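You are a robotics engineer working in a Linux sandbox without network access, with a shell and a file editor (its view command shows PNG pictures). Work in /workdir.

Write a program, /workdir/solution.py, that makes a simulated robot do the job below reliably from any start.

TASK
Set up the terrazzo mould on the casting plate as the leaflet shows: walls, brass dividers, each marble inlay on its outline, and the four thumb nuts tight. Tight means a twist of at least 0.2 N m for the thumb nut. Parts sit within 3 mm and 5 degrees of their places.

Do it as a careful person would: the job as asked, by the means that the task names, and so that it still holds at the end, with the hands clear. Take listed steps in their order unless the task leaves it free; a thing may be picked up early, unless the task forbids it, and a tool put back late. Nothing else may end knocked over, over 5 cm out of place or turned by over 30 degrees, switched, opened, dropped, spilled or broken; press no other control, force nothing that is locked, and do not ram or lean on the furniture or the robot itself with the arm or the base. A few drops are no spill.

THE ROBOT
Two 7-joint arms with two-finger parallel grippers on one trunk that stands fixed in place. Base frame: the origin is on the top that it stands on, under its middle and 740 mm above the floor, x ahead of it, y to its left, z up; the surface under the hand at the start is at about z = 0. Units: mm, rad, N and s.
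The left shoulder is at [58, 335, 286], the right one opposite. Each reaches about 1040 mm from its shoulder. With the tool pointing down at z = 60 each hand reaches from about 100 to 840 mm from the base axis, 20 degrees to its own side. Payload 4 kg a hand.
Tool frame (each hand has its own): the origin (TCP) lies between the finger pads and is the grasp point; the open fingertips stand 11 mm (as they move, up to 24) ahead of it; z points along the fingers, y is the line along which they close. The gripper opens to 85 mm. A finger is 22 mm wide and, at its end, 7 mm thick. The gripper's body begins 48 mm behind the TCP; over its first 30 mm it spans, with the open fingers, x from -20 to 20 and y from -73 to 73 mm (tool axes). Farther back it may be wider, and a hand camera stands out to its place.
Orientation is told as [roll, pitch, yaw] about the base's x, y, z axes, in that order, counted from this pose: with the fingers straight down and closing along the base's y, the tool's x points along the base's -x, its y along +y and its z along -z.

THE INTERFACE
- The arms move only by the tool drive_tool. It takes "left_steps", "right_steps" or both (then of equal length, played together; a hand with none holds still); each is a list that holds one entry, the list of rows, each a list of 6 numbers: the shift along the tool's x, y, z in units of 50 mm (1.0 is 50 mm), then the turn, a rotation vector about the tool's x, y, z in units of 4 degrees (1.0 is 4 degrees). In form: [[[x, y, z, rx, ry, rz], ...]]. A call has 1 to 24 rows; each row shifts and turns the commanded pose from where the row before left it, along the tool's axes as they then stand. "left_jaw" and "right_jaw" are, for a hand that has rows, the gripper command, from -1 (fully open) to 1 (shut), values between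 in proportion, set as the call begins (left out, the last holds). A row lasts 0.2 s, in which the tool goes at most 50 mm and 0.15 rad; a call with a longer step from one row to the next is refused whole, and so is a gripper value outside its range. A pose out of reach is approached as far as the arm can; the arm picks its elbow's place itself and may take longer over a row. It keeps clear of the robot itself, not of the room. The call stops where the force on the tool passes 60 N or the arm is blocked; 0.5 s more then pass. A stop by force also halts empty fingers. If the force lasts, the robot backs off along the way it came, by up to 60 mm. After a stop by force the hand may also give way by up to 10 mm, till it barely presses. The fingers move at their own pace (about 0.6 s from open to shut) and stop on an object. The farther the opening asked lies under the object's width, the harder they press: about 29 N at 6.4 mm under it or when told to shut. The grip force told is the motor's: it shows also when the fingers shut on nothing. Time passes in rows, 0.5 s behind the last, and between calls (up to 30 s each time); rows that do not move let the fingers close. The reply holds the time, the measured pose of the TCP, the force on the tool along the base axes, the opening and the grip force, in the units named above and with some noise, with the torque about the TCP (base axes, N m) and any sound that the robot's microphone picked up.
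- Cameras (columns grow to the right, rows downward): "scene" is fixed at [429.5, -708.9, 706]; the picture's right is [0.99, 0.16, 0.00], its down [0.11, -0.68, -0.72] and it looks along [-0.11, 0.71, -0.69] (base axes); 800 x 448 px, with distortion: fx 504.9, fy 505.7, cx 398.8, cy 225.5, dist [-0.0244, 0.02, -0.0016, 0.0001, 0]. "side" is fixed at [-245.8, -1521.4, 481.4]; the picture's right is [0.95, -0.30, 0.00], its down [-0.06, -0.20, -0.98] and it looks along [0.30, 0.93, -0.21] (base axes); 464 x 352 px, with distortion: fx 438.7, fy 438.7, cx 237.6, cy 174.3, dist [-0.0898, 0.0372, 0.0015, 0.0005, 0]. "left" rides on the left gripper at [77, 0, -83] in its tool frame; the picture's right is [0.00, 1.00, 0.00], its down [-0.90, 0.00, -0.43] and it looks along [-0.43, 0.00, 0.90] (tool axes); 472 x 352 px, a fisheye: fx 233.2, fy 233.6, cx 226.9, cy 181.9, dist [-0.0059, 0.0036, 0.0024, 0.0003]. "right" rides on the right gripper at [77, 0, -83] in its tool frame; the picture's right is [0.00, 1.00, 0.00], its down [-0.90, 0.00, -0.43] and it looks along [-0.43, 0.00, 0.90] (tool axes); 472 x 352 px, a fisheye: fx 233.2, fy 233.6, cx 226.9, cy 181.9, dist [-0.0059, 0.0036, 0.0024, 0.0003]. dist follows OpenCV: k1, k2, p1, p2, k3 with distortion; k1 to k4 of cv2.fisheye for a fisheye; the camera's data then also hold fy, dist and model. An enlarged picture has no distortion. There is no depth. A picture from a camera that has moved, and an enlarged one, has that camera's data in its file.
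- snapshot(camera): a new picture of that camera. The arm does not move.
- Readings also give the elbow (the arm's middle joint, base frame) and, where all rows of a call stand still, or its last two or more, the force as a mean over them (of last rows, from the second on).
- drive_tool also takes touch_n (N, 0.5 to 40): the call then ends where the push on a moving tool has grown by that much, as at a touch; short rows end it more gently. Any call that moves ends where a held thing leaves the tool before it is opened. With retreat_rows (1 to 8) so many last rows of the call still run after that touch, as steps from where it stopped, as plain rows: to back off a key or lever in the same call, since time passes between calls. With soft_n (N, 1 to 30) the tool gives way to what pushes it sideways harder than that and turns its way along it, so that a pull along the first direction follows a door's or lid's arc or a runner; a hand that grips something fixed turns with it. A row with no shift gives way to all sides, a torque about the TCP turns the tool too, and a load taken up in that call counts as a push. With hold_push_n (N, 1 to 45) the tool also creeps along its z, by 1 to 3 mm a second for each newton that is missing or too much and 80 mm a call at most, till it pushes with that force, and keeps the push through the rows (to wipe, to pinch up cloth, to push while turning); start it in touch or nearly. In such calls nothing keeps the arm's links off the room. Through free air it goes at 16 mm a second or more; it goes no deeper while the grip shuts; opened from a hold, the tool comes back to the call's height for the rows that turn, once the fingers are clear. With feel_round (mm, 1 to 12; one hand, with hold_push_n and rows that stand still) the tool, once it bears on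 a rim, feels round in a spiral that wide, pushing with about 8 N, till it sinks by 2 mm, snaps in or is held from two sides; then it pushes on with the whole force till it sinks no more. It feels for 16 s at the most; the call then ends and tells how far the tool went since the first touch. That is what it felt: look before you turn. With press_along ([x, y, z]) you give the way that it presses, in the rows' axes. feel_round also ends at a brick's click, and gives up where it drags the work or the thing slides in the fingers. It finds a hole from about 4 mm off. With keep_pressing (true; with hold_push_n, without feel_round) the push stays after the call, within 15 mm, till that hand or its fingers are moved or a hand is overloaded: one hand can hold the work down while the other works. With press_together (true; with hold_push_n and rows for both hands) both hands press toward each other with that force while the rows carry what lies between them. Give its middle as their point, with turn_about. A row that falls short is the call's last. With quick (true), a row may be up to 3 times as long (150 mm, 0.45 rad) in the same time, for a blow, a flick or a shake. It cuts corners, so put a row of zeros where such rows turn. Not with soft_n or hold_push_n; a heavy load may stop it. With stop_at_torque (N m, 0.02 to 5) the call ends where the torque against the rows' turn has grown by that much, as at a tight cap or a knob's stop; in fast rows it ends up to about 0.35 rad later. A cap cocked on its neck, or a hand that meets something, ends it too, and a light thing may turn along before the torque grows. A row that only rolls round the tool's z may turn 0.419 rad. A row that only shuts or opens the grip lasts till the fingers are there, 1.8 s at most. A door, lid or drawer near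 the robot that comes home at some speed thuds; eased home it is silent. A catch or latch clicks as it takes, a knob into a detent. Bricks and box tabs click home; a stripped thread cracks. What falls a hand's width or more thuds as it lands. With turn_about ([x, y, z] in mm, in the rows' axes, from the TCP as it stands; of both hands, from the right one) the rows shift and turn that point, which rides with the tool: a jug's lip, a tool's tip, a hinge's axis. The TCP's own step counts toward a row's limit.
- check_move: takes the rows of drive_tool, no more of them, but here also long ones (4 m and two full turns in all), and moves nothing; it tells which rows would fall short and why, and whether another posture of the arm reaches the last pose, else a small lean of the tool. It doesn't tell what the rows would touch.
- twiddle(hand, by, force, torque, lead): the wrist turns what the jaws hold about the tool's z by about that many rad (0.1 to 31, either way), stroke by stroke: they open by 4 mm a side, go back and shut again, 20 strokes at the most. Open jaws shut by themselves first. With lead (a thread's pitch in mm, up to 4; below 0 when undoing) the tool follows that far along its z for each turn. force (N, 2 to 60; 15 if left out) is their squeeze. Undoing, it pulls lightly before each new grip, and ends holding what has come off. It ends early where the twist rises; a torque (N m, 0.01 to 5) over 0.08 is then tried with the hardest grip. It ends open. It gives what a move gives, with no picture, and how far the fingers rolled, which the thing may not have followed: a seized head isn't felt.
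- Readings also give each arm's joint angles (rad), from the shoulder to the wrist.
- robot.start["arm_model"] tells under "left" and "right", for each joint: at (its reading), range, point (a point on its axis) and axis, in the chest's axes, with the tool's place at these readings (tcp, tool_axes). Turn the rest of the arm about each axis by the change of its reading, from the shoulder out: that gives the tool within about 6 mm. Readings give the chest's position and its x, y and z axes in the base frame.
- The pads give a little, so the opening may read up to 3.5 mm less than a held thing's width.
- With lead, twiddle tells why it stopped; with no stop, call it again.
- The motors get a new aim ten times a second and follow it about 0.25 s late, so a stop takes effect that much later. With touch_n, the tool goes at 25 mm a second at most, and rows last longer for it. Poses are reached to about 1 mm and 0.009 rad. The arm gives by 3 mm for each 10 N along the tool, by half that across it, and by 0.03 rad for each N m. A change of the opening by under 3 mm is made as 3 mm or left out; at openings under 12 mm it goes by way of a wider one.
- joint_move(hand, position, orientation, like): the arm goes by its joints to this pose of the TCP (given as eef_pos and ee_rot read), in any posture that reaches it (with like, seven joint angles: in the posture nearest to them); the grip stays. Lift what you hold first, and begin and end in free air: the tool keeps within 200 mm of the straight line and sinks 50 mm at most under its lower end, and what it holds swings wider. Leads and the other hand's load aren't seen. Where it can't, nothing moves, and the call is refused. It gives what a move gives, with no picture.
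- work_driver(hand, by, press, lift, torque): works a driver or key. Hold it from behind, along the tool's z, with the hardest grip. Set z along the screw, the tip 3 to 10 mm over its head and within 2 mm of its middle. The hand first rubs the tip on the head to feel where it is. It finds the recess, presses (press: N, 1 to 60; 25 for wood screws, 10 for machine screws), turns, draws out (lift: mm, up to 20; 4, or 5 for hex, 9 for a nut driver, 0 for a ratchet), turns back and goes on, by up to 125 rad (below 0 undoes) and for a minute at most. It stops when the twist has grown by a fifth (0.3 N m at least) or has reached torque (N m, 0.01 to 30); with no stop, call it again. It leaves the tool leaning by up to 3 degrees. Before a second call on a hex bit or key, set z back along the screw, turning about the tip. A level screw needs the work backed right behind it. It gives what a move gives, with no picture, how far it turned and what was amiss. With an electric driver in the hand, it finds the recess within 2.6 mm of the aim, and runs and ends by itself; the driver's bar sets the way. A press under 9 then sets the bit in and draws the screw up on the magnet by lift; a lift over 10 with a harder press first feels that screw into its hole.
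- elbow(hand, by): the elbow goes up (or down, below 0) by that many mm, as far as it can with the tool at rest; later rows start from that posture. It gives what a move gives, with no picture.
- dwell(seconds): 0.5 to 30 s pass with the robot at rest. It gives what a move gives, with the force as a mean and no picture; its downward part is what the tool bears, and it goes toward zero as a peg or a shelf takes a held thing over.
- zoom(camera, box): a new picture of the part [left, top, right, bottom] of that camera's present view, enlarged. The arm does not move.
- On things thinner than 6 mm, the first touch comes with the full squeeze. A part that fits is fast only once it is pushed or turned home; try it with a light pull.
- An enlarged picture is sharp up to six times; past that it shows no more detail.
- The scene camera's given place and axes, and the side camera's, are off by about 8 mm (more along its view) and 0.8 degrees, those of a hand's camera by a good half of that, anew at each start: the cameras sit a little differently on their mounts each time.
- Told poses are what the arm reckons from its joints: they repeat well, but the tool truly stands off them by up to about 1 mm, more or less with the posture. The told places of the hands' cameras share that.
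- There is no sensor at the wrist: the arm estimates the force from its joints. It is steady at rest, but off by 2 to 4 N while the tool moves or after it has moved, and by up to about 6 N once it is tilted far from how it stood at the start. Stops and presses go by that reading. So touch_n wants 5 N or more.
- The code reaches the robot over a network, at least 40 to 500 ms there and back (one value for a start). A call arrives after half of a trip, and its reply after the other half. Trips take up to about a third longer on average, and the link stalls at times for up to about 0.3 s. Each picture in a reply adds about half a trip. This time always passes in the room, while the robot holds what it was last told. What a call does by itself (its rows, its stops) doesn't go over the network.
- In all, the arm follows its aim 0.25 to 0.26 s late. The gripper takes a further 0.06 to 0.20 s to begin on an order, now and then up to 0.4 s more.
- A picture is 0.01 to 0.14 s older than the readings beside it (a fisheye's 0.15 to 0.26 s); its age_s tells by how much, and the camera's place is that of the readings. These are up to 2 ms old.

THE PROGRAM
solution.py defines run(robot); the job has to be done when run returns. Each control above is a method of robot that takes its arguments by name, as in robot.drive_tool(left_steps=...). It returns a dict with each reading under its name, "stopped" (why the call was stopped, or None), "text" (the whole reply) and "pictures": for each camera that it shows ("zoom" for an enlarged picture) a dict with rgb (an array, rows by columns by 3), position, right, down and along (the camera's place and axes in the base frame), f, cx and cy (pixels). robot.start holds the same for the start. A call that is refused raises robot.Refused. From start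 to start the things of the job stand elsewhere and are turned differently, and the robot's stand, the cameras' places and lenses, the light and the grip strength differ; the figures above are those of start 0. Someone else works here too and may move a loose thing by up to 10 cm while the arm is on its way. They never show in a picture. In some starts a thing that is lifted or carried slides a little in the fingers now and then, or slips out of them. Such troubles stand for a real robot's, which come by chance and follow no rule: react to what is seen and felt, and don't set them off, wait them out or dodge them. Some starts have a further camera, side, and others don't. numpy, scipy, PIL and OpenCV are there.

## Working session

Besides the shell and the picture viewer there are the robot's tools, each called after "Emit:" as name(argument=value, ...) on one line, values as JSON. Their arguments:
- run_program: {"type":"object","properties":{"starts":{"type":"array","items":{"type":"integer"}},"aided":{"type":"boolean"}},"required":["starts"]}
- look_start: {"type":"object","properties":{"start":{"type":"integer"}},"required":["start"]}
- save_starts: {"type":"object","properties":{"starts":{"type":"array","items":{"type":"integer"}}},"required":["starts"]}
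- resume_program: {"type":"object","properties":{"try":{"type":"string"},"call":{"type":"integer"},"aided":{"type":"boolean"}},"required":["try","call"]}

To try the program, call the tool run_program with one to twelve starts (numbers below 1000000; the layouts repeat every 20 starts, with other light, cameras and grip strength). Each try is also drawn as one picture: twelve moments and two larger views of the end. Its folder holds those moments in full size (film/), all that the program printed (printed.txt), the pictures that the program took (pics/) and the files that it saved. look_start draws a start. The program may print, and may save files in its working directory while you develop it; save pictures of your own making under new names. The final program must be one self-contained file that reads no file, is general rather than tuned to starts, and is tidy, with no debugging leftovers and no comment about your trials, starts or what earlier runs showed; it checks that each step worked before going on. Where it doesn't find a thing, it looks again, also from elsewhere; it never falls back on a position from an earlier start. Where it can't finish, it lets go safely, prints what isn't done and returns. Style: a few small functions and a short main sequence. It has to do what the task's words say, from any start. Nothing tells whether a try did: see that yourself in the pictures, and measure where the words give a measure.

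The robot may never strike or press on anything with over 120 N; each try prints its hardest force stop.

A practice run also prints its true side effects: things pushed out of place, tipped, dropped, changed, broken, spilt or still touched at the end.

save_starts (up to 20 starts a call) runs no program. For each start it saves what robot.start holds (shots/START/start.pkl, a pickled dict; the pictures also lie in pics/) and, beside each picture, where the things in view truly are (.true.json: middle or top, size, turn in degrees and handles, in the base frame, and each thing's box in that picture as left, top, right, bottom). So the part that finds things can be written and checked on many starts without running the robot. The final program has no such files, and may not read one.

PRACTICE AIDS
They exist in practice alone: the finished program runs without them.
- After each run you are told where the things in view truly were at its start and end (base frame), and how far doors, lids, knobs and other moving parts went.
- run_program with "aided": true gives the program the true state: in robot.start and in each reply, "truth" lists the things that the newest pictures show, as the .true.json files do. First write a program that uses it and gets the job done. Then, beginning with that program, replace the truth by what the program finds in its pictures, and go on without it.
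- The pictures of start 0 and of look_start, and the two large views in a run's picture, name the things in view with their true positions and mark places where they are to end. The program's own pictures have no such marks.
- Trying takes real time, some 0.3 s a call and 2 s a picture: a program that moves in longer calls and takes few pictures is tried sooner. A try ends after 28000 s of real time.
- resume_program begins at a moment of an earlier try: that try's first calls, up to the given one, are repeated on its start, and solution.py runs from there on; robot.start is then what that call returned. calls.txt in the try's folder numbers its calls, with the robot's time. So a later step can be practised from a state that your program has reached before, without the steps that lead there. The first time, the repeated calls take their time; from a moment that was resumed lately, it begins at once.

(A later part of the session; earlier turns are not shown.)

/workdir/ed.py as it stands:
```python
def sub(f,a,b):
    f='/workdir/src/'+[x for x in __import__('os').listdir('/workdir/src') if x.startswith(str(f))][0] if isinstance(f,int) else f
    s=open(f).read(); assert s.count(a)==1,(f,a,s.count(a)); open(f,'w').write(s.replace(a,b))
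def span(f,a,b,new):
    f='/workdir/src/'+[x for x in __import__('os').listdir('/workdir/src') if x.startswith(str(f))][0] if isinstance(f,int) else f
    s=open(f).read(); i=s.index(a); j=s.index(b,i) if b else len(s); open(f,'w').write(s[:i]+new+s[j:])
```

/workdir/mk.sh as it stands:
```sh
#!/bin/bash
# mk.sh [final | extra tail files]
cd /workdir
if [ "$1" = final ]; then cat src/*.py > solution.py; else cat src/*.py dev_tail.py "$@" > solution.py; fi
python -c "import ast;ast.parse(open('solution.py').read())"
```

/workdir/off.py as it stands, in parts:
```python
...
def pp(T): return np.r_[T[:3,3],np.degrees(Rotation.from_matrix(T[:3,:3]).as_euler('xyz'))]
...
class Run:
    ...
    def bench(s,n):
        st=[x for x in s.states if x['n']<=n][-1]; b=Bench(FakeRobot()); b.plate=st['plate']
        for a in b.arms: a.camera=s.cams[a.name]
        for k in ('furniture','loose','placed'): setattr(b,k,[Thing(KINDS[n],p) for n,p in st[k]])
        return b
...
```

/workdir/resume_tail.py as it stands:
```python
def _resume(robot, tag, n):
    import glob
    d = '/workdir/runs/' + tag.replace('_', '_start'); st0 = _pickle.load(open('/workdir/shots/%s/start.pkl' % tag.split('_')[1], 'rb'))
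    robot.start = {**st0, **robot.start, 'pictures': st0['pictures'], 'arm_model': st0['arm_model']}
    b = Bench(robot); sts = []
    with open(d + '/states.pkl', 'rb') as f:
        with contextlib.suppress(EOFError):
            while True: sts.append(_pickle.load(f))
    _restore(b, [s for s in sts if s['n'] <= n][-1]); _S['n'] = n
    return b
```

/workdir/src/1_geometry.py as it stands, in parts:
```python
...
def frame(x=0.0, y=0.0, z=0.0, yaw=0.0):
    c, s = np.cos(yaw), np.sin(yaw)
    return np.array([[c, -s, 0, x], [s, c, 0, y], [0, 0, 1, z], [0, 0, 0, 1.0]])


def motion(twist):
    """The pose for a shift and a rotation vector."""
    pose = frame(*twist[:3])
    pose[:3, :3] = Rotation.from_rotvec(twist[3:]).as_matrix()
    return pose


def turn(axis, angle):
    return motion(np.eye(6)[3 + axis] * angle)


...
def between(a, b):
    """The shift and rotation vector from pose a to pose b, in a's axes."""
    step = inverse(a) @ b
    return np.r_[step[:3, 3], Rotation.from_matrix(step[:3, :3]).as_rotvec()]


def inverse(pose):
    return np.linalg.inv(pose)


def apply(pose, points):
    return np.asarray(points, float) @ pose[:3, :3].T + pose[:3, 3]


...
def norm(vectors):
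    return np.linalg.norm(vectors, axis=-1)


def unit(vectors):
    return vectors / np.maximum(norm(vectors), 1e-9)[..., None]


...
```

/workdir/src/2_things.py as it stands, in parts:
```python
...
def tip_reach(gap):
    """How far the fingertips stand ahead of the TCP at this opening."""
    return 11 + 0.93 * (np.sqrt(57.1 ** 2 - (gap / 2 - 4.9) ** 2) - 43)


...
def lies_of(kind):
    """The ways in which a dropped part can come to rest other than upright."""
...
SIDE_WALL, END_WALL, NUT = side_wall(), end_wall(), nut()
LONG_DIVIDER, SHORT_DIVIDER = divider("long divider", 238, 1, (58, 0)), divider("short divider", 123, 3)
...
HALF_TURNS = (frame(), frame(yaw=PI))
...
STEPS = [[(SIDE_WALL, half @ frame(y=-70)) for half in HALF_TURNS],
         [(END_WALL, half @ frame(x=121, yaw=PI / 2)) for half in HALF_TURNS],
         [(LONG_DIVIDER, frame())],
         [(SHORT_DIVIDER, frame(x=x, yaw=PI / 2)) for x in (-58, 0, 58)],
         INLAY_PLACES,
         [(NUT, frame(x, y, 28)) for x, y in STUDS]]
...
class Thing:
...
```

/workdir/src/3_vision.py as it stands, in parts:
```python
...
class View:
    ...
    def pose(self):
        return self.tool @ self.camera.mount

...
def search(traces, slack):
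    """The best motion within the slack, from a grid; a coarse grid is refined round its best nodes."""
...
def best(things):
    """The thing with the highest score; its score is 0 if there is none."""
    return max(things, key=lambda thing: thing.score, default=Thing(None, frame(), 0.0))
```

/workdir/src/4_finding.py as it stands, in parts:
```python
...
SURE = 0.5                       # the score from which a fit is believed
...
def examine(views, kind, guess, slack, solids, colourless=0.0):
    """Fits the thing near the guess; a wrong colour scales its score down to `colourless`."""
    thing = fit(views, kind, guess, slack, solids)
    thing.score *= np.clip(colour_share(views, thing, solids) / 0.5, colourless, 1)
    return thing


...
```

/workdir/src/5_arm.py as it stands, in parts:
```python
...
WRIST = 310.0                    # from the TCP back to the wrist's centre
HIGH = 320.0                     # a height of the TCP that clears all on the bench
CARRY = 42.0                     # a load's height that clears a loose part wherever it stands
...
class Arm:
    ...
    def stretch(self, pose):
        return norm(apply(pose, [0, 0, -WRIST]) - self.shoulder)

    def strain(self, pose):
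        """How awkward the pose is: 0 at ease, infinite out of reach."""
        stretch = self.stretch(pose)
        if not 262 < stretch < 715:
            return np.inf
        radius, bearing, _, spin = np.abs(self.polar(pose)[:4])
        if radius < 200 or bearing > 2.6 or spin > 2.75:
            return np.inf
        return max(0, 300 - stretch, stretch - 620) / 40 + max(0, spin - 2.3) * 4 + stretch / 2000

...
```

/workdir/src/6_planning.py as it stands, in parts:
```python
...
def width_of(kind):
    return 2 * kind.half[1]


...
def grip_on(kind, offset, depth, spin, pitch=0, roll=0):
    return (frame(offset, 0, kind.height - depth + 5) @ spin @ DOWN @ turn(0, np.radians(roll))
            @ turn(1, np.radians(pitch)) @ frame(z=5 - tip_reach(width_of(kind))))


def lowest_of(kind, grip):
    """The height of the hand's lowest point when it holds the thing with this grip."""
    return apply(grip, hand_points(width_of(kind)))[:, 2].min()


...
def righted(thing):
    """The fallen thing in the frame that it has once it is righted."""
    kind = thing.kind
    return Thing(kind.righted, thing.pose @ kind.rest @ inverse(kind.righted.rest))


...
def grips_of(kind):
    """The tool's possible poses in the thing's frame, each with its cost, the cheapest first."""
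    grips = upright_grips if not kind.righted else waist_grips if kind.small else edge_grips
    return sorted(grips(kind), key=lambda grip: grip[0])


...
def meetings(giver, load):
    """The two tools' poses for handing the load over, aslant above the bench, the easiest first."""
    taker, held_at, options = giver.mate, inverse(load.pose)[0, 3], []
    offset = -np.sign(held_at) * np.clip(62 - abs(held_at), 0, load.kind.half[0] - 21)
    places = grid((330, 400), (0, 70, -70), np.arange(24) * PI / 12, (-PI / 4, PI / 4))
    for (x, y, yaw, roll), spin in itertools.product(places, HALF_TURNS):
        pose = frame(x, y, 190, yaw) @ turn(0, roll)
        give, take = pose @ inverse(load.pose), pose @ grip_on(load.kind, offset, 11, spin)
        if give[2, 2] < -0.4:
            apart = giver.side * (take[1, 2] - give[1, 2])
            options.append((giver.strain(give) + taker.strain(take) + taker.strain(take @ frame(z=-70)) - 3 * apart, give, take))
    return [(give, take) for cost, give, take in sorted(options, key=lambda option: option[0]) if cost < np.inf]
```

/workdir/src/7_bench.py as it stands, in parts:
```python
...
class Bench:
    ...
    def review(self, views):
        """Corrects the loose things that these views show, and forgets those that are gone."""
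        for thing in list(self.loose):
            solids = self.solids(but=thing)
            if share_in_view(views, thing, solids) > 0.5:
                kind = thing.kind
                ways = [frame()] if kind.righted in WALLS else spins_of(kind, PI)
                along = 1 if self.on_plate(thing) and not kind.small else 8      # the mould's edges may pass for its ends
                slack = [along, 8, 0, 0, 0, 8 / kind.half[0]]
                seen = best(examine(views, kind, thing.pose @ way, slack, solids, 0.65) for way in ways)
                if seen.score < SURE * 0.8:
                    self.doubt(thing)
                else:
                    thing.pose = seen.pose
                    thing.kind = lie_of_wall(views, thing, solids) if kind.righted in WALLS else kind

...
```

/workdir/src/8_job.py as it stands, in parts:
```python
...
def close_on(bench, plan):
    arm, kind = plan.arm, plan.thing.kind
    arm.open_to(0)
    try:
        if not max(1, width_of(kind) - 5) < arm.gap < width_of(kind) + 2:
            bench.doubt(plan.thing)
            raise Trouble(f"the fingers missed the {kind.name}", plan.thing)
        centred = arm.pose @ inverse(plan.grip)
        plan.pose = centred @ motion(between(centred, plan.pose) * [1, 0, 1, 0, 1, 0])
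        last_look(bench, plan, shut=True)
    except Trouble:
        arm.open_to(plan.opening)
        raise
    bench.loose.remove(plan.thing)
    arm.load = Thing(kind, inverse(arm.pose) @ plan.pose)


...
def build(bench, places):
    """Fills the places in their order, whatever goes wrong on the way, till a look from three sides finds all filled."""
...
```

```bash
cd /workdir && cat off.py | head -60; cat > t83.py <<'EOF'
from off import *
r=Run('024_63'); b=r.bench(100)
def bend(arm,pose):
    S=arm.shoulder; W=apply(pose,[0,0,-WRIST]); d=norm(W-S); u=unit(W-S)
    g=np.arccos(np.clip((d*d+314**2-421**2)/(2*d*314),-1,1))
    dn=unit(np.array([0,0,-1.])-u*(-u[2])); f=u*np.cos(g)+dn*np.sin(g); t=-u*np.sin(g)+dn*np.cos(g)
    z=pose[:3,2]; return np.arctan2(z@t,z@f), np.arcsin(z@np.cross(f,t))
for part in (SIDE_WALL,END_WALL,LONG_DIVIDER,SHORT_DIVIDER):
  for lie in lies_of(part):
    for c,g in grips_of(lie)[:4]+grips_of(lie)[-2:]:
      for giver in b.arms[:1]:
        load=righted(Thing(lie,inverse(g)))
        ms=meetings(giver,load)
        print(part.name, np.round(g[:3,3]), len(ms), *['| %s s%.0f b%s t%s'%(np.round(gv[:2,3]), giver.stretch(gv), np.round(bend(giver,gv),1), np.round(bend(giver.mate,tk),1)) for gv,tk in ms[:2]])
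EOF
python t83.py
```

```text
import glob,pickle,time,json,sys
exec(''.join(open(f).read() for f in sorted(glob.glob('/workdir/src/[1-9]_*.py'))))
from u import grid as mosaic
np.set_printoptions(precision=3,suppress=True,linewidth=170)
def draw(view,things,solids=(),scale=1):
    im=np.clip(view.rgb,0,255).astype(np.uint8)[...,::-1].copy()
    if scale!=1: im=cv2.resize(im,None,fx=scale,fy=scale,interpolation=cv2.INTER_CUBIC)
    for t in things:
        tr=traces_of([view],t.kind,t.pose,solids)
        if not tr: continue
        tr=tr[0]
        w,c=tr.peaks(); s=(c*(abs(w)<1.2)).max(1)
        for p,k in zip((tr.pixels+.5)*scale-.5,s): cv2.circle(im,tuple(np.round(p).astype(int)),0 if scale<1.5 else 1,(0,255,0) if k>.5 else (255,0,255),-1)
    return im
def views_of(pics,cams): return [View(p,cams[p['hand']],p['tcp'],85) for p in pics]
MOUNT=frame(77,0,-83); MOUNT[:3,:3]=np.array([[0,1,0],[-np.cos(.4446),0,-np.sin(.4446)],[-np.sin(.4446),0,np.cos(.4446)]]).T
def pp(T): return np.r_[T[:3,3],np.degrees(Rotation.from_matrix(T[:3,:3]).as_euler('xyz'))]
def load(i):
    f=sorted(glob.glob('/workdir/runs/009_*/D.pkl'))[i]; d=pickle.load(open(f,'rb')); c,P=pickle.load(open('/workdir/cal.pkl','rb'))[i]
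    cams={h:Camera(MOUNT@c[h][0],c[h][1]) for h in c}
    return d,cams,views_of(d['survey'],cams),P
def rect(v,pose,xs,ys,s,step=10):
    us=np.arange(*xs,1/s); vs=np.arange(ys[1],ys[0],-1/s)
    X=apply(pose,np.stack(np.broadcast_arrays(us[None],vs[:,None],0),-1))
    im=np.clip(v.sample(v.pixels(X)),0,255).astype(np.uint8)[...,::-1].copy()
    for x in range(int(np.ceil(xs[0]/step))*step,int(xs[1]),step):
        c=int(round((x-xs[0])*s))
        if x%(2*step)==0: cv2.putText(im,str(x),(c-8,12),0,.35,(255,0,0))
        for y in range(int(np.ceil(ys[0]/step))*step,int(ys[1]),step):
            r=int(round((ys[1]-y)*s)); cv2.circle(im,(c,r),1,(255,0,0),-1)
            if y%(2*step)==0: cv2.putText(im,str(y),(1,r+4),0,.35,(255,0,0))
    return im
class FakeRobot:
    def __init__(s,i=0): s.start=pickle.load(open(f'/workdir/shots/{i}/start.pkl','rb'))
def fake_arms(i=0):
    r=FakeRobot(i); R=dict(r.start); return Bench(r).arms
def show(p):
    g=p.grip; pitch=np.degrees(np.arcsin(g[2,0])); roll=np.degrees(np.arcsin(g[2,1])); tip=apply(g,[0,0,tip_reach(width_of(p.thing.kind))])
    return '%s c%.1f off%.0f d%.0f p%.0f r%.0f o%.0f %s'%(p.arm.name[0],p.cost,tip[0],p.thing.kind.height-tip[2],pitch,roll,p.opening-width_of(p.thing.kind),'RELAY' if p.target is None else '')
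def stream(fn):
    out=[]
    with open(fn,'rb') as f:
        while True:
            try: out.append(pickle.load(f))
            except EOFError: return out
KINDS={k.name:k for k in PARTS+[PLATE,RACK,JAR,LEAFLET,BACK]}
KINDS.update({'%s/%d'%(p.name,i):l for p in PARTS for i,l in enumerate(lies_of(p))})
NAME={v:k for k,v in KINDS.items()}
class Run:
    def __init__(s,tag):
        s.dir=glob.glob('/workdir/runs/'+tag.replace('_','_start'))[0]; s.raw={v['n']:v for v in stream(s.dir+'/views.pkl')}; s.states=stream(s.dir+'/states.pkl')
        try: s.fits=stream(s.dir+'/fits.pkl')
        except FileNotFoundError: s.fits=[]
        s.cams={h:Camera(*c) for h,c in s.states[-1]['cams'].items()}
        for h,(m,_) in pickle.load(open('/workdir/recal.pkl','rb')).get(tag,{}).items(): s.cams[h].mount=m
    def view(s,n):
        r=s.raw[n]
        v=View(dict(rgb=cv2.imdecode(r['jpg'],1),f=r['f'],cx=r['c'][0],cy=r['c'][1]),s.cams[r['hand']],r['tcp'],r['gap']); v.truth=r.get('truth')
        v.tcp,v.n,v.gap,v.arm=r['tcp'],n,r['gap'],r['hand']; return v
    def bench(s,n):
side wall [-8.  0. 34.] 105 | [324.   7.] s311 b[ 0.2 -0.7] t[0.1 0.6] | [324. -63.] s340 b[ 0.1 -0.6] t[0.3 0.7]
side wall [-8.  0. 34.] 101 | [322. -64.] s304 b[-0.2 -0.4] t[0.6 0.8] | [391. -67.] s330 b[-0.2 -0.2] t[1.  0.8]
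side wall [ 8.  0. 34.] 104 | [336.   7.] s332 b[ 0.3 -0.8] t[0.6 0.8] | [338.  76.] s373 b[ 0.8 -0.8] t[0.1 0.6]
side wall [ 8. -0. 34.] 101 | [334. -61.] s317 b[-0.1 -0.5] t[1.1 0.7] | [404. -61.] s369 b[ 0.  -0.5] t[1.2 0.7]
side wall [53.  0. 32.] 108 | [380.  18.] s424 b[ 0.8 -0.9] t[0.7 0.8] | [380. -52.] s443 b[ 0.7 -0.9] t[0.9 0.8]
side wall [53. -0. 32.] 93 | [364. -29.] s313 b[-0.1 -0.7] t[1.4 0.6] | [373. -40.] s375 b[ 0.2 -0.8] t[1.1 0.7]
side wall [-8.  0. 34.] 101 | [334. -61.] s317 b[-0.1 -0.5] t[1.1 0.7] | [404. -61.] s369 b[ 0.  -0.5] t[1.2 0.7]
side wall [-8.  0. 34.] 104 | [336.   7.] s332 b[ 0.3 -0.8] t[0.6 0.8] | [338.  76.] s373 b[ 0.8 -0.8] t[0.1 0.6]
side wall [ 8.  0. 34.] 101 | [322. -64.] s304 b[-0.2 -0.4] t[0.6 0.8] | [391. -67.] s330 b[-0.2 -0.2] t[1.  0.8]
side wall [ 8. -0. 34.] 105 | [324.   7.] s311 b[ 0.2 -0.7] t[0.1 0.6] | [324. -63.] s340 b[ 0.1 -0.6] t[0.3 0.7]
side wall [53.  0. 32.] 102 | [347. -65.] s282 b[-0.4 -0.1] t[0.7 0.8] | [348. -79.] s302 b[-0.3  0.3] t[1.  0.8]
side wall [53. -0. 32.] 86 | [357. 100.] s310 b[ 0.5 -0.9] t[-0.1  0.3] | [357. 100.] s310 b[ 0.5 -0.9] t[-0.1  0.3]
end wall [-8.  0. 26.] 108 | [324.   7.] s311 b[ 0.2 -0.7] t[0.1 0.6] | [322. -65.] s304 b[-0.2 -0.4] t[0.6 0.8]
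end wall [-8.  0. 26.] 105 | [322. -65.] s304 b[-0.2 -0.4] t[0.6 0.8] | [391. -67.] s330 b[-0.2 -0.2] t[1.  0.8]
end wall [ 8.  0. 26.] 105 | [336.   7.] s332 b[ 0.3 -0.8] t[0.6 0.8] | [338.  75.] s373 b[ 0.8 -0.8] t[0.1 0.6]
end wall [ 8. -0. 26.] 102 | [334. -61.] s317 b[-0.1 -0.5] t[1.1 0.7] | [404. -61.] s369 b[ 0.  -0.5] t[1.2 0.7]
end wall [53.  0. 27.] 108 | [379.  19.] s424 b[ 0.8 -0.9] t[0.7 0.8] | [379. -51.] s443 b[ 0.7 -0.9] t[0.9 0.8]
end wall [53. -0. 27.] 93 | [363. -29.] s312 b[-0.1 -0.7] t[1.4 0.6] | [373. -39.] s375 b[ 0.3 -0.8] t[1.1 0.7]
end wall [-8.  0. 26.] 102 | [334. -61.] s317 b[-0.1 -0.5] t[1.1 0.7] | [404. -61.] s369 b[ 0.  -0.5] t[1.2 0.7]
end wall [-8.  0. 26.] 105 | [336.   7.] s332 b[ 0.3 -0.8] t[0.6 0.8] | [338.  75.] s373 b[ 0.8 -0.8] t[0.1 0.6]
end wall [ 8.  0. 26.] 105 | [322. -65.] s304 b[-0.2 -0.4] t[0.6 0.8] | [391. -67.] s330 b[-0.2 -0.2] t[1.  0.8]
end wall [ 8. -0. 26.] 108 | [324.   7.] s311 b[ 0.2 -0.7] t[0.1 0.6] | [322. -65.] s304 b[-0.2 -0.4] t[0.6 0.8]
end wall [53.  0. 27.] 100 | [347. -64.] s281 b[-0.4 -0.1] t[0.7 0.8] | [347. -78.] s302 b[-0.3  0.3] t[1.  0.8]
end wall [53. -0. 27.] 84 | [357. 101.] s311 b[ 0.5 -0.9] t[-0.1  0.3] | [357. 101.] s311 b[ 0.5 -0.9] t[-0.1  0.3]
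long divider [-8.  0. 27.] 99 | [332. -58.] s314 b[-0.1 -0.5] t[1.1 0.7] | [402. -58.] s367 b[ 0.  -0.6] t[1.2 0.7]
long divider [-8.  0. 27.] 103 | [335.  11.] s331 b[ 0.3 -0.8] t[0.6 0.8] | [338.  79.] s373 b[ 0.9 -0.8] t[0.1 0.6]
long divider [ 8.  0. 27.] 101 | [322. -61.] s302 b[-0.2 -0.4] t[0.6 0.8] | [390. -63.] s327 b[-0.2 -0.2] t[1.  0.8]
long divider [ 8. -0. 27.] 105 | [325.  11.] s311 b[ 0.2 -0.7] t[0.1 0.6] | [325. -59.] s339 b[ 0.1 -0.6] t[0.3 0.7]
long divider [53.  0. 27.] 98 | [347. -60.] s279 b[-0.4 -0.1] t[0.6 0.8] | [346. -74.] s299 b[-0.3  0.3] t[1.  0.8]
long divider [53. -0. 27.] 84 | [359. 105.] s313 b[ 0.5 -0.9] t[-0.1  0.3] | [359. 105.] s313 b[ 0.5 -0.9] t[-0.1  0.3]
short divider [-8.  0. 27.] 99 | [332. -58.] s314 b[-0.1 -0.5] t[1.1 0.7] | [402. -58.] s367 b[ 0.  -0.6] t[1.2 0.7]
short divider [-8.  0. 27.] 103 | [335.  11.] s331 b[ 0.3 -0.8] t[0.6 0.8] | [338.  79.] s373 b[ 0.9 -0.8] t[0.1 0.6]
short divider [ 8.  0. 27.] 102 | [322. -61.] s302 b[-0.2 -0.4] t[0.6 0.8] | [390. -63.] s327 b[-0.2 -0.2] t[1.  0.8]
short divider [ 8. -0. 27.] 107 | [325.  11.] s311 b[ 0.2 -0.7] t[0.1 0.6] | [322. -61.] s302 b[-0.2 -0.4] t[0.6 0.8]
short divider [53.  0. 27.] 98 | [347. -60.] s279 b[-0.4 -0.1] t[0.6 0.8] | [346. -74.] s299 b[-0.3  0.3] t[1.  0.8]
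short divider [53. -0. 27.] 84 | [359. 105.] s313 b[ 0.5 -0.9] t[-0.1  0.3] | [359. 105.] s313 b[ 0.5 -0.9] t[-0.1  0.3]
```

```bash
cd /workdir && python - <<'EOF'
from ed import *
sub(5, '''HIGH = 320.0  ''', '''UPPER_ARM, FOREARM = 421.0, 314.0
HIGH = 320.0  ''')
sub(5, '''    def strain(self, pose):
''', '''    def bend(self, pose):
        """How far the tool points down from the forearm's line, with the elbow on top; below 0 the wrist may turn over."""
        reach = apply(pose, [0, 0, -WRIST]) - self.shoulder
        at_wrist = np.arccos(np.clip((reach @ reach + FOREARM ** 2 - UPPER_ARM ** 2) / (2 * FOREARM * norm(reach)), -1, 1))
        return np.arctan2(norm(reach[:2]), -reach[2]) - at_wrist - np.arctan2(unit(reach[:2]) @ pose[:2, 2], -pose[2, 2])

    def strain(self, pose):
''')
sub(6, '''            options.append((giver.strain(give) + taker.strain(take) + taker.strain(take @ frame(z=-70)) - 3 * apart, give, take))
''', '''            strain = sum(arm.strain(tool) + 6 * max(0, 0.3 - arm.bend(tool))
                         for arm, tool in ((giver, give), (taker, take), (taker, take @ frame(z=-70))))
            options.append((strain - 3 * apart, give, take))
''')
EOF
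cat >> t83.py <<'EOF'
print(bend(giver,ms[0][0]), giver.bend(ms[0][0]))
EOF
python t83.py | cut -c1-150
```

```text
side wall [-8.  0. 34.] 105 | [394.   7.] s371 b[ 0.3 -0.8] t[0.2 0.7] | [394. -63.] s395 b[ 0.2 -0.7] t[0.4 0.7]
side wall [-8.  0. 34.] 101 | [392. -64.] s353 b[-0.1 -0.5] t[0.7 0.8] | [322. -64.] s304 b[-0.2 -0.4] t[0.6 0.8]
side wall [ 8.  0. 34.] 104 | [336.  77.] s319 b[ 0.5 -0.8] t[0.4 0.8] | [336.   7.] s332 b[ 0.3 -0.8] t[0.6 0.8]
side wall [ 8. -0. 34.] 101 | [406. -63.] s417 b[ 0.3 -0.7] t[0.9 0.8] | [336. -63.] s360 b[ 0.2 -0.7] t[0.8 0.8]
side wall [53.  0. 32.] 108 | [380.  18.] s424 b[ 0.8 -0.9] t[0.7 0.8] | [380. -52.] s443 b[ 0.7 -0.9] t[0.9 0.8]
side wall [53. -0. 32.] 93 | [373. -40.] s375 b[ 0.2 -0.8] t[1.1 0.7] | [443. -40.] s438 b[ 0.4 -0.8] t[1.3 0.7]
side wall [-8.  0. 34.] 101 | [406. -63.] s417 b[ 0.3 -0.7] t[0.9 0.8] | [336. -63.] s360 b[ 0.2 -0.7] t[0.8 0.8]
side wall [-8.  0. 34.] 104 | [336.  77.] s319 b[ 0.5 -0.8] t[0.4 0.8] | [336.   7.] s332 b[ 0.3 -0.8] t[0.6 0.8]
side wall [ 8.  0. 34.] 101 | [392. -64.] s353 b[-0.1 -0.5] t[0.7 0.8] | [322. -64.] s304 b[-0.2 -0.4] t[0.6 0.8]
side wall [ 8. -0. 34.] 105 | [394.   7.] s371 b[ 0.3 -0.8] t[0.2 0.7] | [394. -63.] s395 b[ 0.2 -0.7] t[0.4 0.7]
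side wall [53.  0. 32.] 102 | [321. 122.] s439 b[ 1.4 -0.7] t[ 0.3 -0.7] | [321.  52.] s449 b[ 1.3 -0.7] t[ 0.2 -0.7]
side wall [53. -0. 32.] 86 | [321. 122.] s439 b[ 1.4 -0.7] t[ 0.3 -0.7] | [321.  52.] s449 b[ 1.3 -0.7] t[ 0.2 -0.7]
end wall [-8.  0. 26.] 108 | [394. -63.] s395 b[ 0.2 -0.7] t[0.4 0.7] | [394.   7.] s371 b[ 0.3 -0.8] t[0.2 0.7]
end wall [-8.  0. 26.] 105 | [333.  79.] s503 b[ 1.5 -0.6] t[ 0.3 -0.7] | [392. -65.] s353 b[-0.1 -0.5] t[0.7 0.8]
end wall [ 8.  0. 26.] 105 | [336.  77.] s319 b[ 0.5 -0.8] t[0.5 0.8] | [336.   7.] s332 b[ 0.3 -0.8] t[0.6 0.8]
end wall [ 8. -0. 26.] 102 | [406. -63.] s417 b[ 0.3 -0.7] t[0.9 0.8] | [336. -63.] s360 b[ 0.2 -0.7] t[0.9 0.8]
end wall [53.  0. 27.] 108 | [379.  19.] s424 b[ 0.8 -0.9] t[0.7 0.8] | [379. -51.] s443 b[ 0.7 -0.9] t[0.9 0.8]
end wall [53. -0. 27.] 93 | [373. -39.] s375 b[ 0.3 -0.8] t[1.1 0.7] | [443. -39.] s437 b[ 0.4 -0.8] t[1.3 0.7]
end wall [-8.  0. 26.] 102 | [406. -63.] s417 b[ 0.3 -0.7] t[0.9 0.8] | [336. -63.] s360 b[ 0.2 -0.7] t[0.9 0.8]
end wall [-8.  0. 26.] 105 | [336.  77.] s319 b[ 0.5 -0.8] t[0.5 0.8] | [336.   7.] s332 b[ 0.3 -0.8] t[0.6 0.8]
end wall [ 8.  0. 26.] 105 | [333.  79.] s503 b[ 1.5 -0.6] t[ 0.3 -0.7] | [392. -65.] s353 b[-0.1 -0.5] t[0.7 0.8]
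end wall [ 8. -0. 26.] 108 | [394. -63.] s395 b[ 0.2 -0.7] t[0.4 0.7] | [394.   7.] s371 b[ 0.3 -0.8] t[0.2 0.7]
end wall [53.  0. 27.] 100 | [322. 123.] s440 b[ 1.4 -0.7] t[ 0.3 -0.7] | [322.  53.] s450 b[ 1.3 -0.7] t[ 0.2 -0.7]
end wall [53. -0. 27.] 84 | [322. 123.] s440 b[ 1.4 -0.7] t[ 0.3 -0.7] | [322.  53.] s450 b[ 1.3 -0.7] t[ 0.2 -0.7]
long divider [-8.  0. 27.] 99 | [405. -59.] s415 b[ 0.3 -0.7] t[0.9 0.8] | [335. -59.] s357 b[ 0.2 -0.7] t[0.8 0.8]
long divider [-8.  0. 27.] 103 | [335.  11.] s331 b[ 0.3 -0.8] t[0.6 0.8] | [335.  81.] s318 b[ 0.5 -0.8] t[0.4 0.8]
long divider [ 8.  0. 27.] 101 | [392. -61.] s352 b[-0.  -0.5] t[0.7 0.8] | [322. -61.] s302 b[-0.2 -0.4] t[0.6 0.8]
long divider [ 8. -0. 27.] 105 | [395. -59.] s395 b[ 0.2 -0.7] t[0.4 0.7] | [395.  11.] s371 b[ 0.3 -0.8] t[0.2 0.7]
long divider [53.  0. 27.] 98 | [326. 124.] s444 b[ 1.4 -0.7] t[ 0.3 -0.7] | [286. -31.] s339 b[0.4 0.9] t[1.3 0.7]
long divider [53. -0. 27.] 84 | [326. 124.] s444 b[ 1.4 -0.7] t[ 0.3 -0.7] | [326.  54.] s454 b[ 1.3 -0.7] t[ 0.2 -0.7]
short divider [-8.  0. 27.] 99 | [405. -59.] s415 b[ 0.3 -0.7] t[0.9 0.8] | [335. -59.] s357 b[ 0.2 -0.7] t[0.8 0.8]
short divider [-8.  0. 27.] 103 | [335.  11.] s331 b[ 0.3 -0.8] t[0.6 0.8] | [335.  81.] s318 b[ 0.5 -0.8] t[0.4 0.8]
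short divider [ 8.  0. 27.] 102 | [392. -61.] s352 b[-0.  -0.5] t[0.7 0.8] | [322. -61.] s302 b[-0.2 -0.4] t[0.6 0.8]
short divider [ 8. -0. 27.] 107 | [395. -59.] s395 b[ 0.2 -0.7] t[0.4 0.7] | [395.  11.] s371 b[ 0.3 -0.8] t[0.2 0.7]
short divider [53.  0. 27.] 98 | [326. 124.] s444 b[ 1.4 -0.7] t[ 0.3 -0.7] | [286. -31.] s339 b[0.4 0.9] t[1.3 0.7]
short divider [53. -0. 27.] 84 | [326. 124.] s444 b[ 1.4 -0.7] t[ 0.3 -0.7] | [326.  54.] s454 b[ 1.3 -0.7] t[ 0.2 -0.7]
(np.float64(1.3673275834290977), np.float64(-0.6523023212592305)) 1.3673275834290977
```

```bash
cd /workdir && cp old/src_032/5_arm.py old/src_032/6_planning.py src/ && python - <<'EOF'
from ed import *
sub(6, '''def lowest_of(kind, grip):
''', '''def squaring(kind, grip):
    """The turn by which pads that come at a slant set the thing parallel to them."""
    pinch = frame(*apply(grip, [0, 0, tip_reach(width_of(kind)) - 5]))
    return pinch @ turn(0, np.arctan(grip[2, 1] / grip[1, 1])) @ inverse(pinch)


def lowest_of(kind, grip):
''')
sub(8, '''motion(between(centred, plan.pose) * [1, 0, 1, 0, 1, 0])
''', '''motion(between(centred, plan.pose) * [1, 0, 1, 0, 1, 0]) @ squaring(kind, plan.grip)
''')
sub(7, '''                seen = best(examine(views, kind, thing.pose @ way, slack, solids, 0.65) for way in ways)
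''', '''                fits = [examine(views, kind, thing.pose @ way, slack, solids, 0.65) for way in ways]
                seen = best(fits) if best(fits).score > SURE else fits[0]       # a poor fit doesn't turn it round
''')
EOF
python - <<'EOF'
from off import *
for r in (0,12,-24):
  for sp in HALF_TURNS:
    g=grip_on(END_WALL,45,7,sp,30,r); s=squaring(END_WALL,g); print(r,(inverse(s)@g)[:3,1], pp(s))
EOF
cat > exp_tail.py <<'EOF'
def _main(robot):
    b = _resume(robot, '032_70', 199)
    b.placed = b.placed
    build(b, STEPS[0] + STEPS[1])
EOF
./mk.sh resume_tail.py exp_tail.py; ls shots
```

```text
0 [ 0. -1.  0.] [0. 0. 0. 0. 0. 0.]
0 [0. 1. 0.] [0. 0. 0. 0. 0. 0.]
12 [ 0. -1. -0.] [ 0.     5.406  0.568 12.     0.     0.   ]
12 [ 0.  1. -0.] [  0.     -5.406   0.568 -12.      0.      0.   ]
-24 [ 0. -1.  0.] [ -0.    -10.575   2.248 -24.      0.      0.   ]
-24 [0. 1. 0.] [-0.    10.575  2.248 24.     0.     0.   ]
0
1
10
11
12
13
14
15
16
17
18
19
2
3
4
43
5
51
52
53
56
59
6
63
7
8
9
```

Emit:
save_starts(starts=[70])

```text
shots/70: start.pkl, pics/000_scene.true.json, pics/000_right.true.json, pics/000_left.true.json, pics/000_side.true.json
```

Emit:
resume_program(try="032_start70", call=199)

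```text
start 70: the program ran to its end; ended at 504 s after 62 calls; force stops 0; side effects: none; picture: runs/034_start70/film.png
truly, at the start (base frame, mm): side wall middle [358.0, 111.0, 14.0], turned 9.0 degrees; end wall middle [90.0, 107.0, 14.0], turned -74.0 degrees; side wall middle [372.0, 379.0, 14.0], turned 0.0 degrees; end wall middle [670.0, 45.0, 14.0], turned 179.0 degrees; long divider middle [385.0, -380.0, 18.0], turned 0.0 degrees; short divider middle [385.0, -420.0, 18.0], turned 0.0 degrees; short divider middle [385.0, -460.0, 18.0], turned 0.0 degrees; short divider middle [385.0, -500.0, 18.0], turned 0.0 degrees; round inlay middle [226.0, -304.0, 12.0], turned -154.0 degrees; round inlay middle [251.0, -167.0, 12.0], turned -128.0 degrees; square inlay middle [517.0, -68.0, 12.0], turned -152.0 degrees; square inlay middle [508.0, -199.0, 12.0], turned 25.0 degrees; round inlay middle [268.0, 26.0, 12.0], turned -151.0 degrees; round inlay middle [189.0, -356.0, 12.0], turned 31.0 degrees; hexagon inlay middle [223.0, -107.0, 12.0], turned -169.0 degrees; hexagon inlay middle [101.0, -88.0, 12.0], turned -100.0 degrees
truly, at the end (base frame, mm): side wall middle [315.0, -150.0, 29.0], turned -90.0 degrees; end wall middle [386.0, -271.0, 29.0], turned 0.0 degrees; side wall middle [455.0, -150.0, 29.0], turned 90.0 degrees; end wall middle [385.0, -29.0, 29.0], turned 180.0 degrees; long divider middle [385.0, -380.0, 18.0], turned 0.0 degrees; short divider middle [385.0, -420.0, 18.0], turned 0.0 degrees; short divider middle [385.0, -460.0, 18.0], turned 0.0 degrees; short divider middle [385.0, -500.0, 18.0], turned 0.0 degrees; round inlay middle [226.0, -304.0, 12.0], turned -154.0 degrees; round inlay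 middle [251.0, -167.0, 12.0], turned -128.0 degrees; square inlay middle [517.0, -68.0, 12.0], turned -152.0 degrees; square inlay middle [508.0, -199.0, 12.0], turned 25.0 degrees; round inlay middle [268.0, 26.0, 12.0], turned -151.0 degrees; round inlay middle [189.0, -356.0, 12.0], turned 31.0 degrees; hexagon inlay middle [223.0, -107.0, 12.0], turned -169.0 degrees; hexagon inlay middle [101.0, -88.0, 12.0], turned -100.0 degrees
```

```bash
cd /workdir && grep -v "settled\|#" runs/034_start70/log.txt | sed 's/,//g' | cut -c1-150 | head -50
```

```text
PUT end wall [-121.0 0.0] call 199 real 0
  approach
  plan end wall left c29.0 off42 d12 p27 r24 o25 RELAY [668.3 44.8 0.0 0.0 -0.0 179.1]
    fit [206] end wall 0.90 [670.0 43.6 -0.0 0.0 -0.0 179.2] d [-1.7 1.1 -0.0 0.0 0.0 0.1] 
    fit [206] end wall 0.69 [670.2 43.6 -0.0 -0.0 0.0 -0.8] d [2.0 -1.2 0.0 -0.0 -0.0 0.1] 
    fit [206] thumb nut 0.86 [701.0 133.7 -0.0 -0.0 0.0 0.0] d [1.6 -0.3 0.0 -0.0 0.0 0.0] 
  plan end wall left c30.7 off42 d4 p27 r24 o25 RELAY [670.0 43.6 -0.0 0.0 -0.0 179.2]
  pick
    fit [210] end wall 0.83 [669.8 43.5 -0.0 0.0 -0.0 179.3] d [0.2 0.1 0.0 -0.0 -0.0 0.1] 
    elsewhere 0.53
    fit [216] end wall 0.70 [670.5 31.4 2.7 24.1 0.0 179.2] d [-0.8 0.7 -0.0 -0.0 0.0 -0.1] 
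  set_down
PUT end wall [-121.0 0.0] call 222 real 67
  approach
  plan end wall left c0.8 off0 d18 p0 r0 o25  [560.0 80.0 0.0 0.0 0.0 180.0]
    fit [227] thumb nut 0.92 [452.7 32.3 0.0 0.0 0.0 -0.0] d [-0.7 -0.3 0.0 0.0 -0.0 -0.0] 
    fit [227] end wall 0.88 [560.8 79.3 -0.0 0.0 0.0 179.7] d [-0.8 0.7 -0.0 0.0 0.0 -0.3] 
    fit [227] end wall 0.70 [561.7 79.3 -0.0 0.0 0.0 -0.3] d [1.7 -0.7 -0.0 0.0 0.0 -0.3] 
  plan end wall left c0.6 off0 d18 p0 r0 o25  [560.8 79.3 -0.0 0.0 0.0 179.7]
  pick
    fit [231] end wall 0.76 [560.8 79.2 -0.0 0.0 0.0 180.0] d [-0.1 0.1 0.0 0.0 0.0 0.2] 
    elsewhere 0.53
    fit [237] end wall 0.69 [560.6 78.6 -0.0 -0.2 0.0 -179.9] d [0.2 0.4 -0.0 0.0 0.0 0.2] 
  set_in
    held 241 end wall 0.61 [384.5 -29.8 64.2 0.1 -0.1 -180.0] d [-0.0 -0.1 -0.1 0.0 -0.0 -0.1] 
    fit [241] mould 0.80 [384.1 -150.9 15.0 0.0 -0.0 -90.1] d [0.5 -0.5 -0.0 0.0 -0.0 -0.1] 
    held 243 end wall 0.58 [384.1 -29.5 46.8 0.1 -0.1 180.0] d [-0.0 0.0 0.0 0.0 -0.0 -0.0] 
    fit [243] mould 0.83 [384.0 -150.9 15.0 0.0 -0.0 -90.1] d [0.6 -0.6 0.0 0.0 -0.0 -0.1] 
  inspect
    fit [248] mould 0.83 [384.2 -150.9 15.0 0.0 -0.0 -90.1] d [0.5 -0.4 0.0 0.0 -0.0 -0.1] 
    fit [248] end wall 0.87 [384.3 -29.6 15.0 0.0 0.0 179.6] d [-0.1 -0.3 -0.0 0.0 0.0 -0.4] 
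  look_closer [ 385. -150.   15.] 170
  checked [251 252 255 256 260 261] si 0.82 0.2; si 0.80 0.4; en 0.86 0.3; en 0.85 0.2;
END real 130 cpu 23 calls 261 pics 15
```

```bash
cd /workdir && grep -n twiddle runs/032_start70/calls.txt | head -5 | cut -c1-300; for d in runs/032_start*; do echo -n "$d: "; grep twiddle $d/log.txt | grep -c "STOP.*torque"; done | tr '\n' ' '; grep twiddle runs/032_start70/log.txt | cut -c1-420 | sed -n 1,4p; grep -c feel_round runs/032_start*/log.txt | tr '\n' ' '; grep -h feel_round runs/032_start*/log.txt | sed -E 's/ J [-0-9. ]*//' | cut -c1-260
```

```text
718:718 1301.7 s twiddle
719:719 1373.4 s twiddle
720:720 1431.8 s twiddle
744:744 1527.9 s twiddle
745:745 1599.3 s twiddle
runs/032_start61: 4 runs/032_start62: 4 runs/032_start65: 4 runs/032_start66: 4 runs/032_start67: 4 runs/032_start69: 4 runs/032_start70: 4 runs/032_start71: 4 runs/032_start72: 4 runs/032_start77: 4 runs/032_start79: 4 runs/032_start83: 4      #718 r twiddle0 {'by': 31, 'force': 15, 'torque': 0.4, 'lead': 1.25} t1302 [455.2, -289.1, 76.3] F [1.5, -0.1, -2.3] g 38.8 J 0.8 0.7 1.0 2.0 -0.8 0.8 -3.0  ('T', [0.43, 0.18, -0.14], '')  {'fingers rolled': 14.661, 'strokes': 6}
     #719 r twiddle0 {'by': 31, 'force': 15, 'torque': 0.4, 'lead': 1.25} t1373 [454.8, -288.9, 72.7] F [0.6, -0.3, -1.8] g 38.8 J 0.8 0.8 1.0 2.0 -0.9 0.9 -2.9  ('T', [0.3, 0.04, -0.27], '')  {'fingers rolled': 15.708, 'strokes': 6}
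     #720 r twiddle0 {'by': 31, 'force': 15, 'torque': 0.4, 'lead': 1.25} t1432 [455.3, -289.7, 70.4] F [-0.1, -0.7, -0.6] g 38.8 J 0.4 0.6 0.4 2.0 -0.3 0.6 -1.0  ('T', [0.38, -0.06, -0.24], '') STOP t at the wrist rose to the torque asked for {'fingers rolled': 7.645, 'strokes': 6}
     #744 l twiddle0 {'by': 31, 'force': 15, 'torque': 0.4, 'lead': 1.25} t1528 [454.6, -11.3, 77.5] F [1.6, -1.0, -0.2] g 39.1 J 0.2 1.0 -1.0 1.5 0.9 1.1 2.8  ('T', [0.12, 0.13, -0.25], '')  {'fingers rolled': 15.184, 'strokes': 6}
runs/032_start61/log.txt:1 runs/032_start62/log.txt:0 runs/032_start65/log.txt:3 runs/032_start66/log.txt:2 runs/032_start67/log.txt:1 runs/032_start69/log.txt:1 runs/032_start70/log.txt:0 runs/032_start71/log.txt:0 runs/032_start72/log.txt:2 runs/032_start77/log.txt:2 runs/032_start79/log.txt:0 runs/032_start83/log.txt:1      #827 l 2 {'hold_push_n': 7.0, 'feel_round': 3} t1478 [455.1, -138.0, 78.3] F [8.8, 0.0, 6.7] g 28.0{'the left tool went since the first touch': [-0.2, 0.3, -1.2]}
     #118 l 2 {'hold_push_n': 12.0, 'feel_round': 3} t232 [456.1, -24.3, 48.6] F [-2.1, 1.5, -2.1] g 23.9STOP in row 2 (left hand): it sank and bears again, or is held from two sides {'the left tool went since the first touch': [-1.7, -0.2, -41.9]}
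     #607 l 2 {'hold_push_n': 7.0, 'feel_round': 3} t938 [455.5, -138.2, 79.6] F [-0.1, 2.5, 0.4] g 27.5STOP in row 2 (left hand): it sank and bears again, or is held from two sides {'the left tool went since the first touch': [-0.6, 0.8, -5.6]}
     #634 l 2 {'hold_push_n': 7.0, 'feel_round': 3} t1175 [455.4, 140.7, 78.0] F [1.9, -7.4, 3.5] g 25.6{'the left tool went since the first touch': [-0.1, 0.3, -1.2]}
     #123 l 2 {'hold_push_n': 12.0, 'feel_round': 3} t244 [454.6, 1.5, 48.9] F [-0.6, -0.3, 0.1] g 23.9STOP in row 2 (left hand): it sank and bears again, or is held from two sides {'the left tool went since the first touch': [-1.8, 2.2, -31.7]}
     #667 l 2 {'hold_push_n': 7.0, 'feel_round': 3} t1033 [454.9, -138.1, 77.3] F [0.1, -4.2, 6.6] g 27.4{'the left tool went since the first touch': [0.0, 0.2, -1.8]}
     #741 l 2 {'hold_push_n': 7.0, 'feel_round': 3} t1493 [455.0, -60.5, 79.7] F [0.1, 0.6, -0.3] g 28.1STOP in row 2 (left hand): it sank and bears again, or is held from two sides {'the left tool went since the first touch': [-0.6, 0.4, -5.1]}
     #759 l 2 {'hold_push_n': 7.0, 'feel_round': 3} t1474 [454.9, -11.3, 79.1] F [-0.8, -2.1, -0.3] g 26.0STOP in row 2 (left hand): it sank and bears again, or is held from two sides {'the left tool went since the first touch': [-0.5, 0.9, -5.0]}
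     #715 l 2 {'hold_push_n': 7.0, 'feel_round': 3} t1189 [454.5, -238.2, 79.8] F [1.4, -0.2, 1.6] g 25.6STOP in row 2 (left hand): it sank and bears again, or is held from two sides {'the left tool went since the first touch': [-0.6, 0.6, -5.0]}
     #743 l 2 {'hold_push_n': 7.0, 'feel_round': 3} t1417 [454.6, 39.3, 79.0] F [0.6, -0.5, 1.7] g 28.2STOP in row 2 (left hand): it sank and bears again, or is held from two sides {'the left tool went since the first touch': [-1.0, 0.6, -5.7]}
     #124 l 2 {'hold_push_n': 12.0, 'feel_round': 3} t238 [454.5, -50.5, 48.9] F [1.1, 0.6, 0.9] g 23.9STOP in row 2 (left hand): it sank and bears again, or is held from two sides {'the left tool went since the first touch': [-0.9, 0.7, -12.2]}
     #703 l 2 {'hold_push_n': 7.0, 'feel_round': 3} t1131 [454.4, -190.4, 78.3] F [4.7, -3.6, 5.1] g 25.6{'the left tool went since the first touch': [-0.1, -1.5, -1.7]}
     #761 l 2 {'hold_push_n': 7.0, 'feel_round': 3} t1553 [314.8, -238.5, 79.0] F [-0.7, 1.1, 7.8] g 25.5{'the left tool went since the first touch': [0.0, 0.2, -0.7]}
```

```bash
cd /workdir && cat > t84.py <<'EOF'
import re,glob,sys,numpy as np
rows=[]
for f in sorted(sum((glob.glob('runs/%s_start*/log.txt'%r) for r in sys.argv[1:]),[])):
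    L=open(f).read().split('\n'); 
    for i,l in enumerate(L):
        if l.strip()=='tighten':
            z0=[float(re.search(r't\d+ \[[^,]*, [^,]*, ([-\d.]+)\]',x).group(1)) for x in L[i-8:i] if re.search(r'#\d+ .* t\d+ \[',x)][-1]
            h=[x for x in L[max(0,i-25):i] if 'held' in x][-1]
            tw=[]
            for x in L[i+1:i+9]:
                if 'twiddle' not in x: break
                tw.append(x)
            if not tw: print(f,'no twiddle',L[i+1][:100]); continue
            z1=float(re.search(r't\d+ \[[^,]*, [^,]*, ([-\d.]+)\]',tw[-1]).group(1)); rolled=sum(float(re.search(r"rolled': ([-\d.]+)",x).group(1)) for x in tw)
            rows.append((z0,z1,rolled,len(tw),'torque asked' in tw[-1],f[5:16]))
a=np.array([r[:5] for r in rows],float); print(len(a)); print(np.percentile(a,[0,2,10,50,90,98,100],axis=0).round(1))
for r in rows:
    if r[2]<30 or r[2]>48 or not r[4]: print(r)
EOF
python t84.py 020 024 032
```

```text
144
[[77.3 67.9 37.4  3.   1. ]
 [78.3 69.6 37.5  3.   1. ]
 [79.  70.7 37.8  3.   1. ]
 [79.5 71.3 38.1  3.   1. ]
 [80.5 75.3 38.5  3.   1. ]
 [81.1 76.7 38.7  3.   1. ]
 [83.1 77.6 38.8  3.   1. ]]
```

```bash
cd /workdir && ./mk.sh && cp -r src old/src_035 && df -h /workdir | tail -1 && du -sh runs
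```

```text
/dev/vda        252G   11G   71G  13% /
8.6G	runs
```

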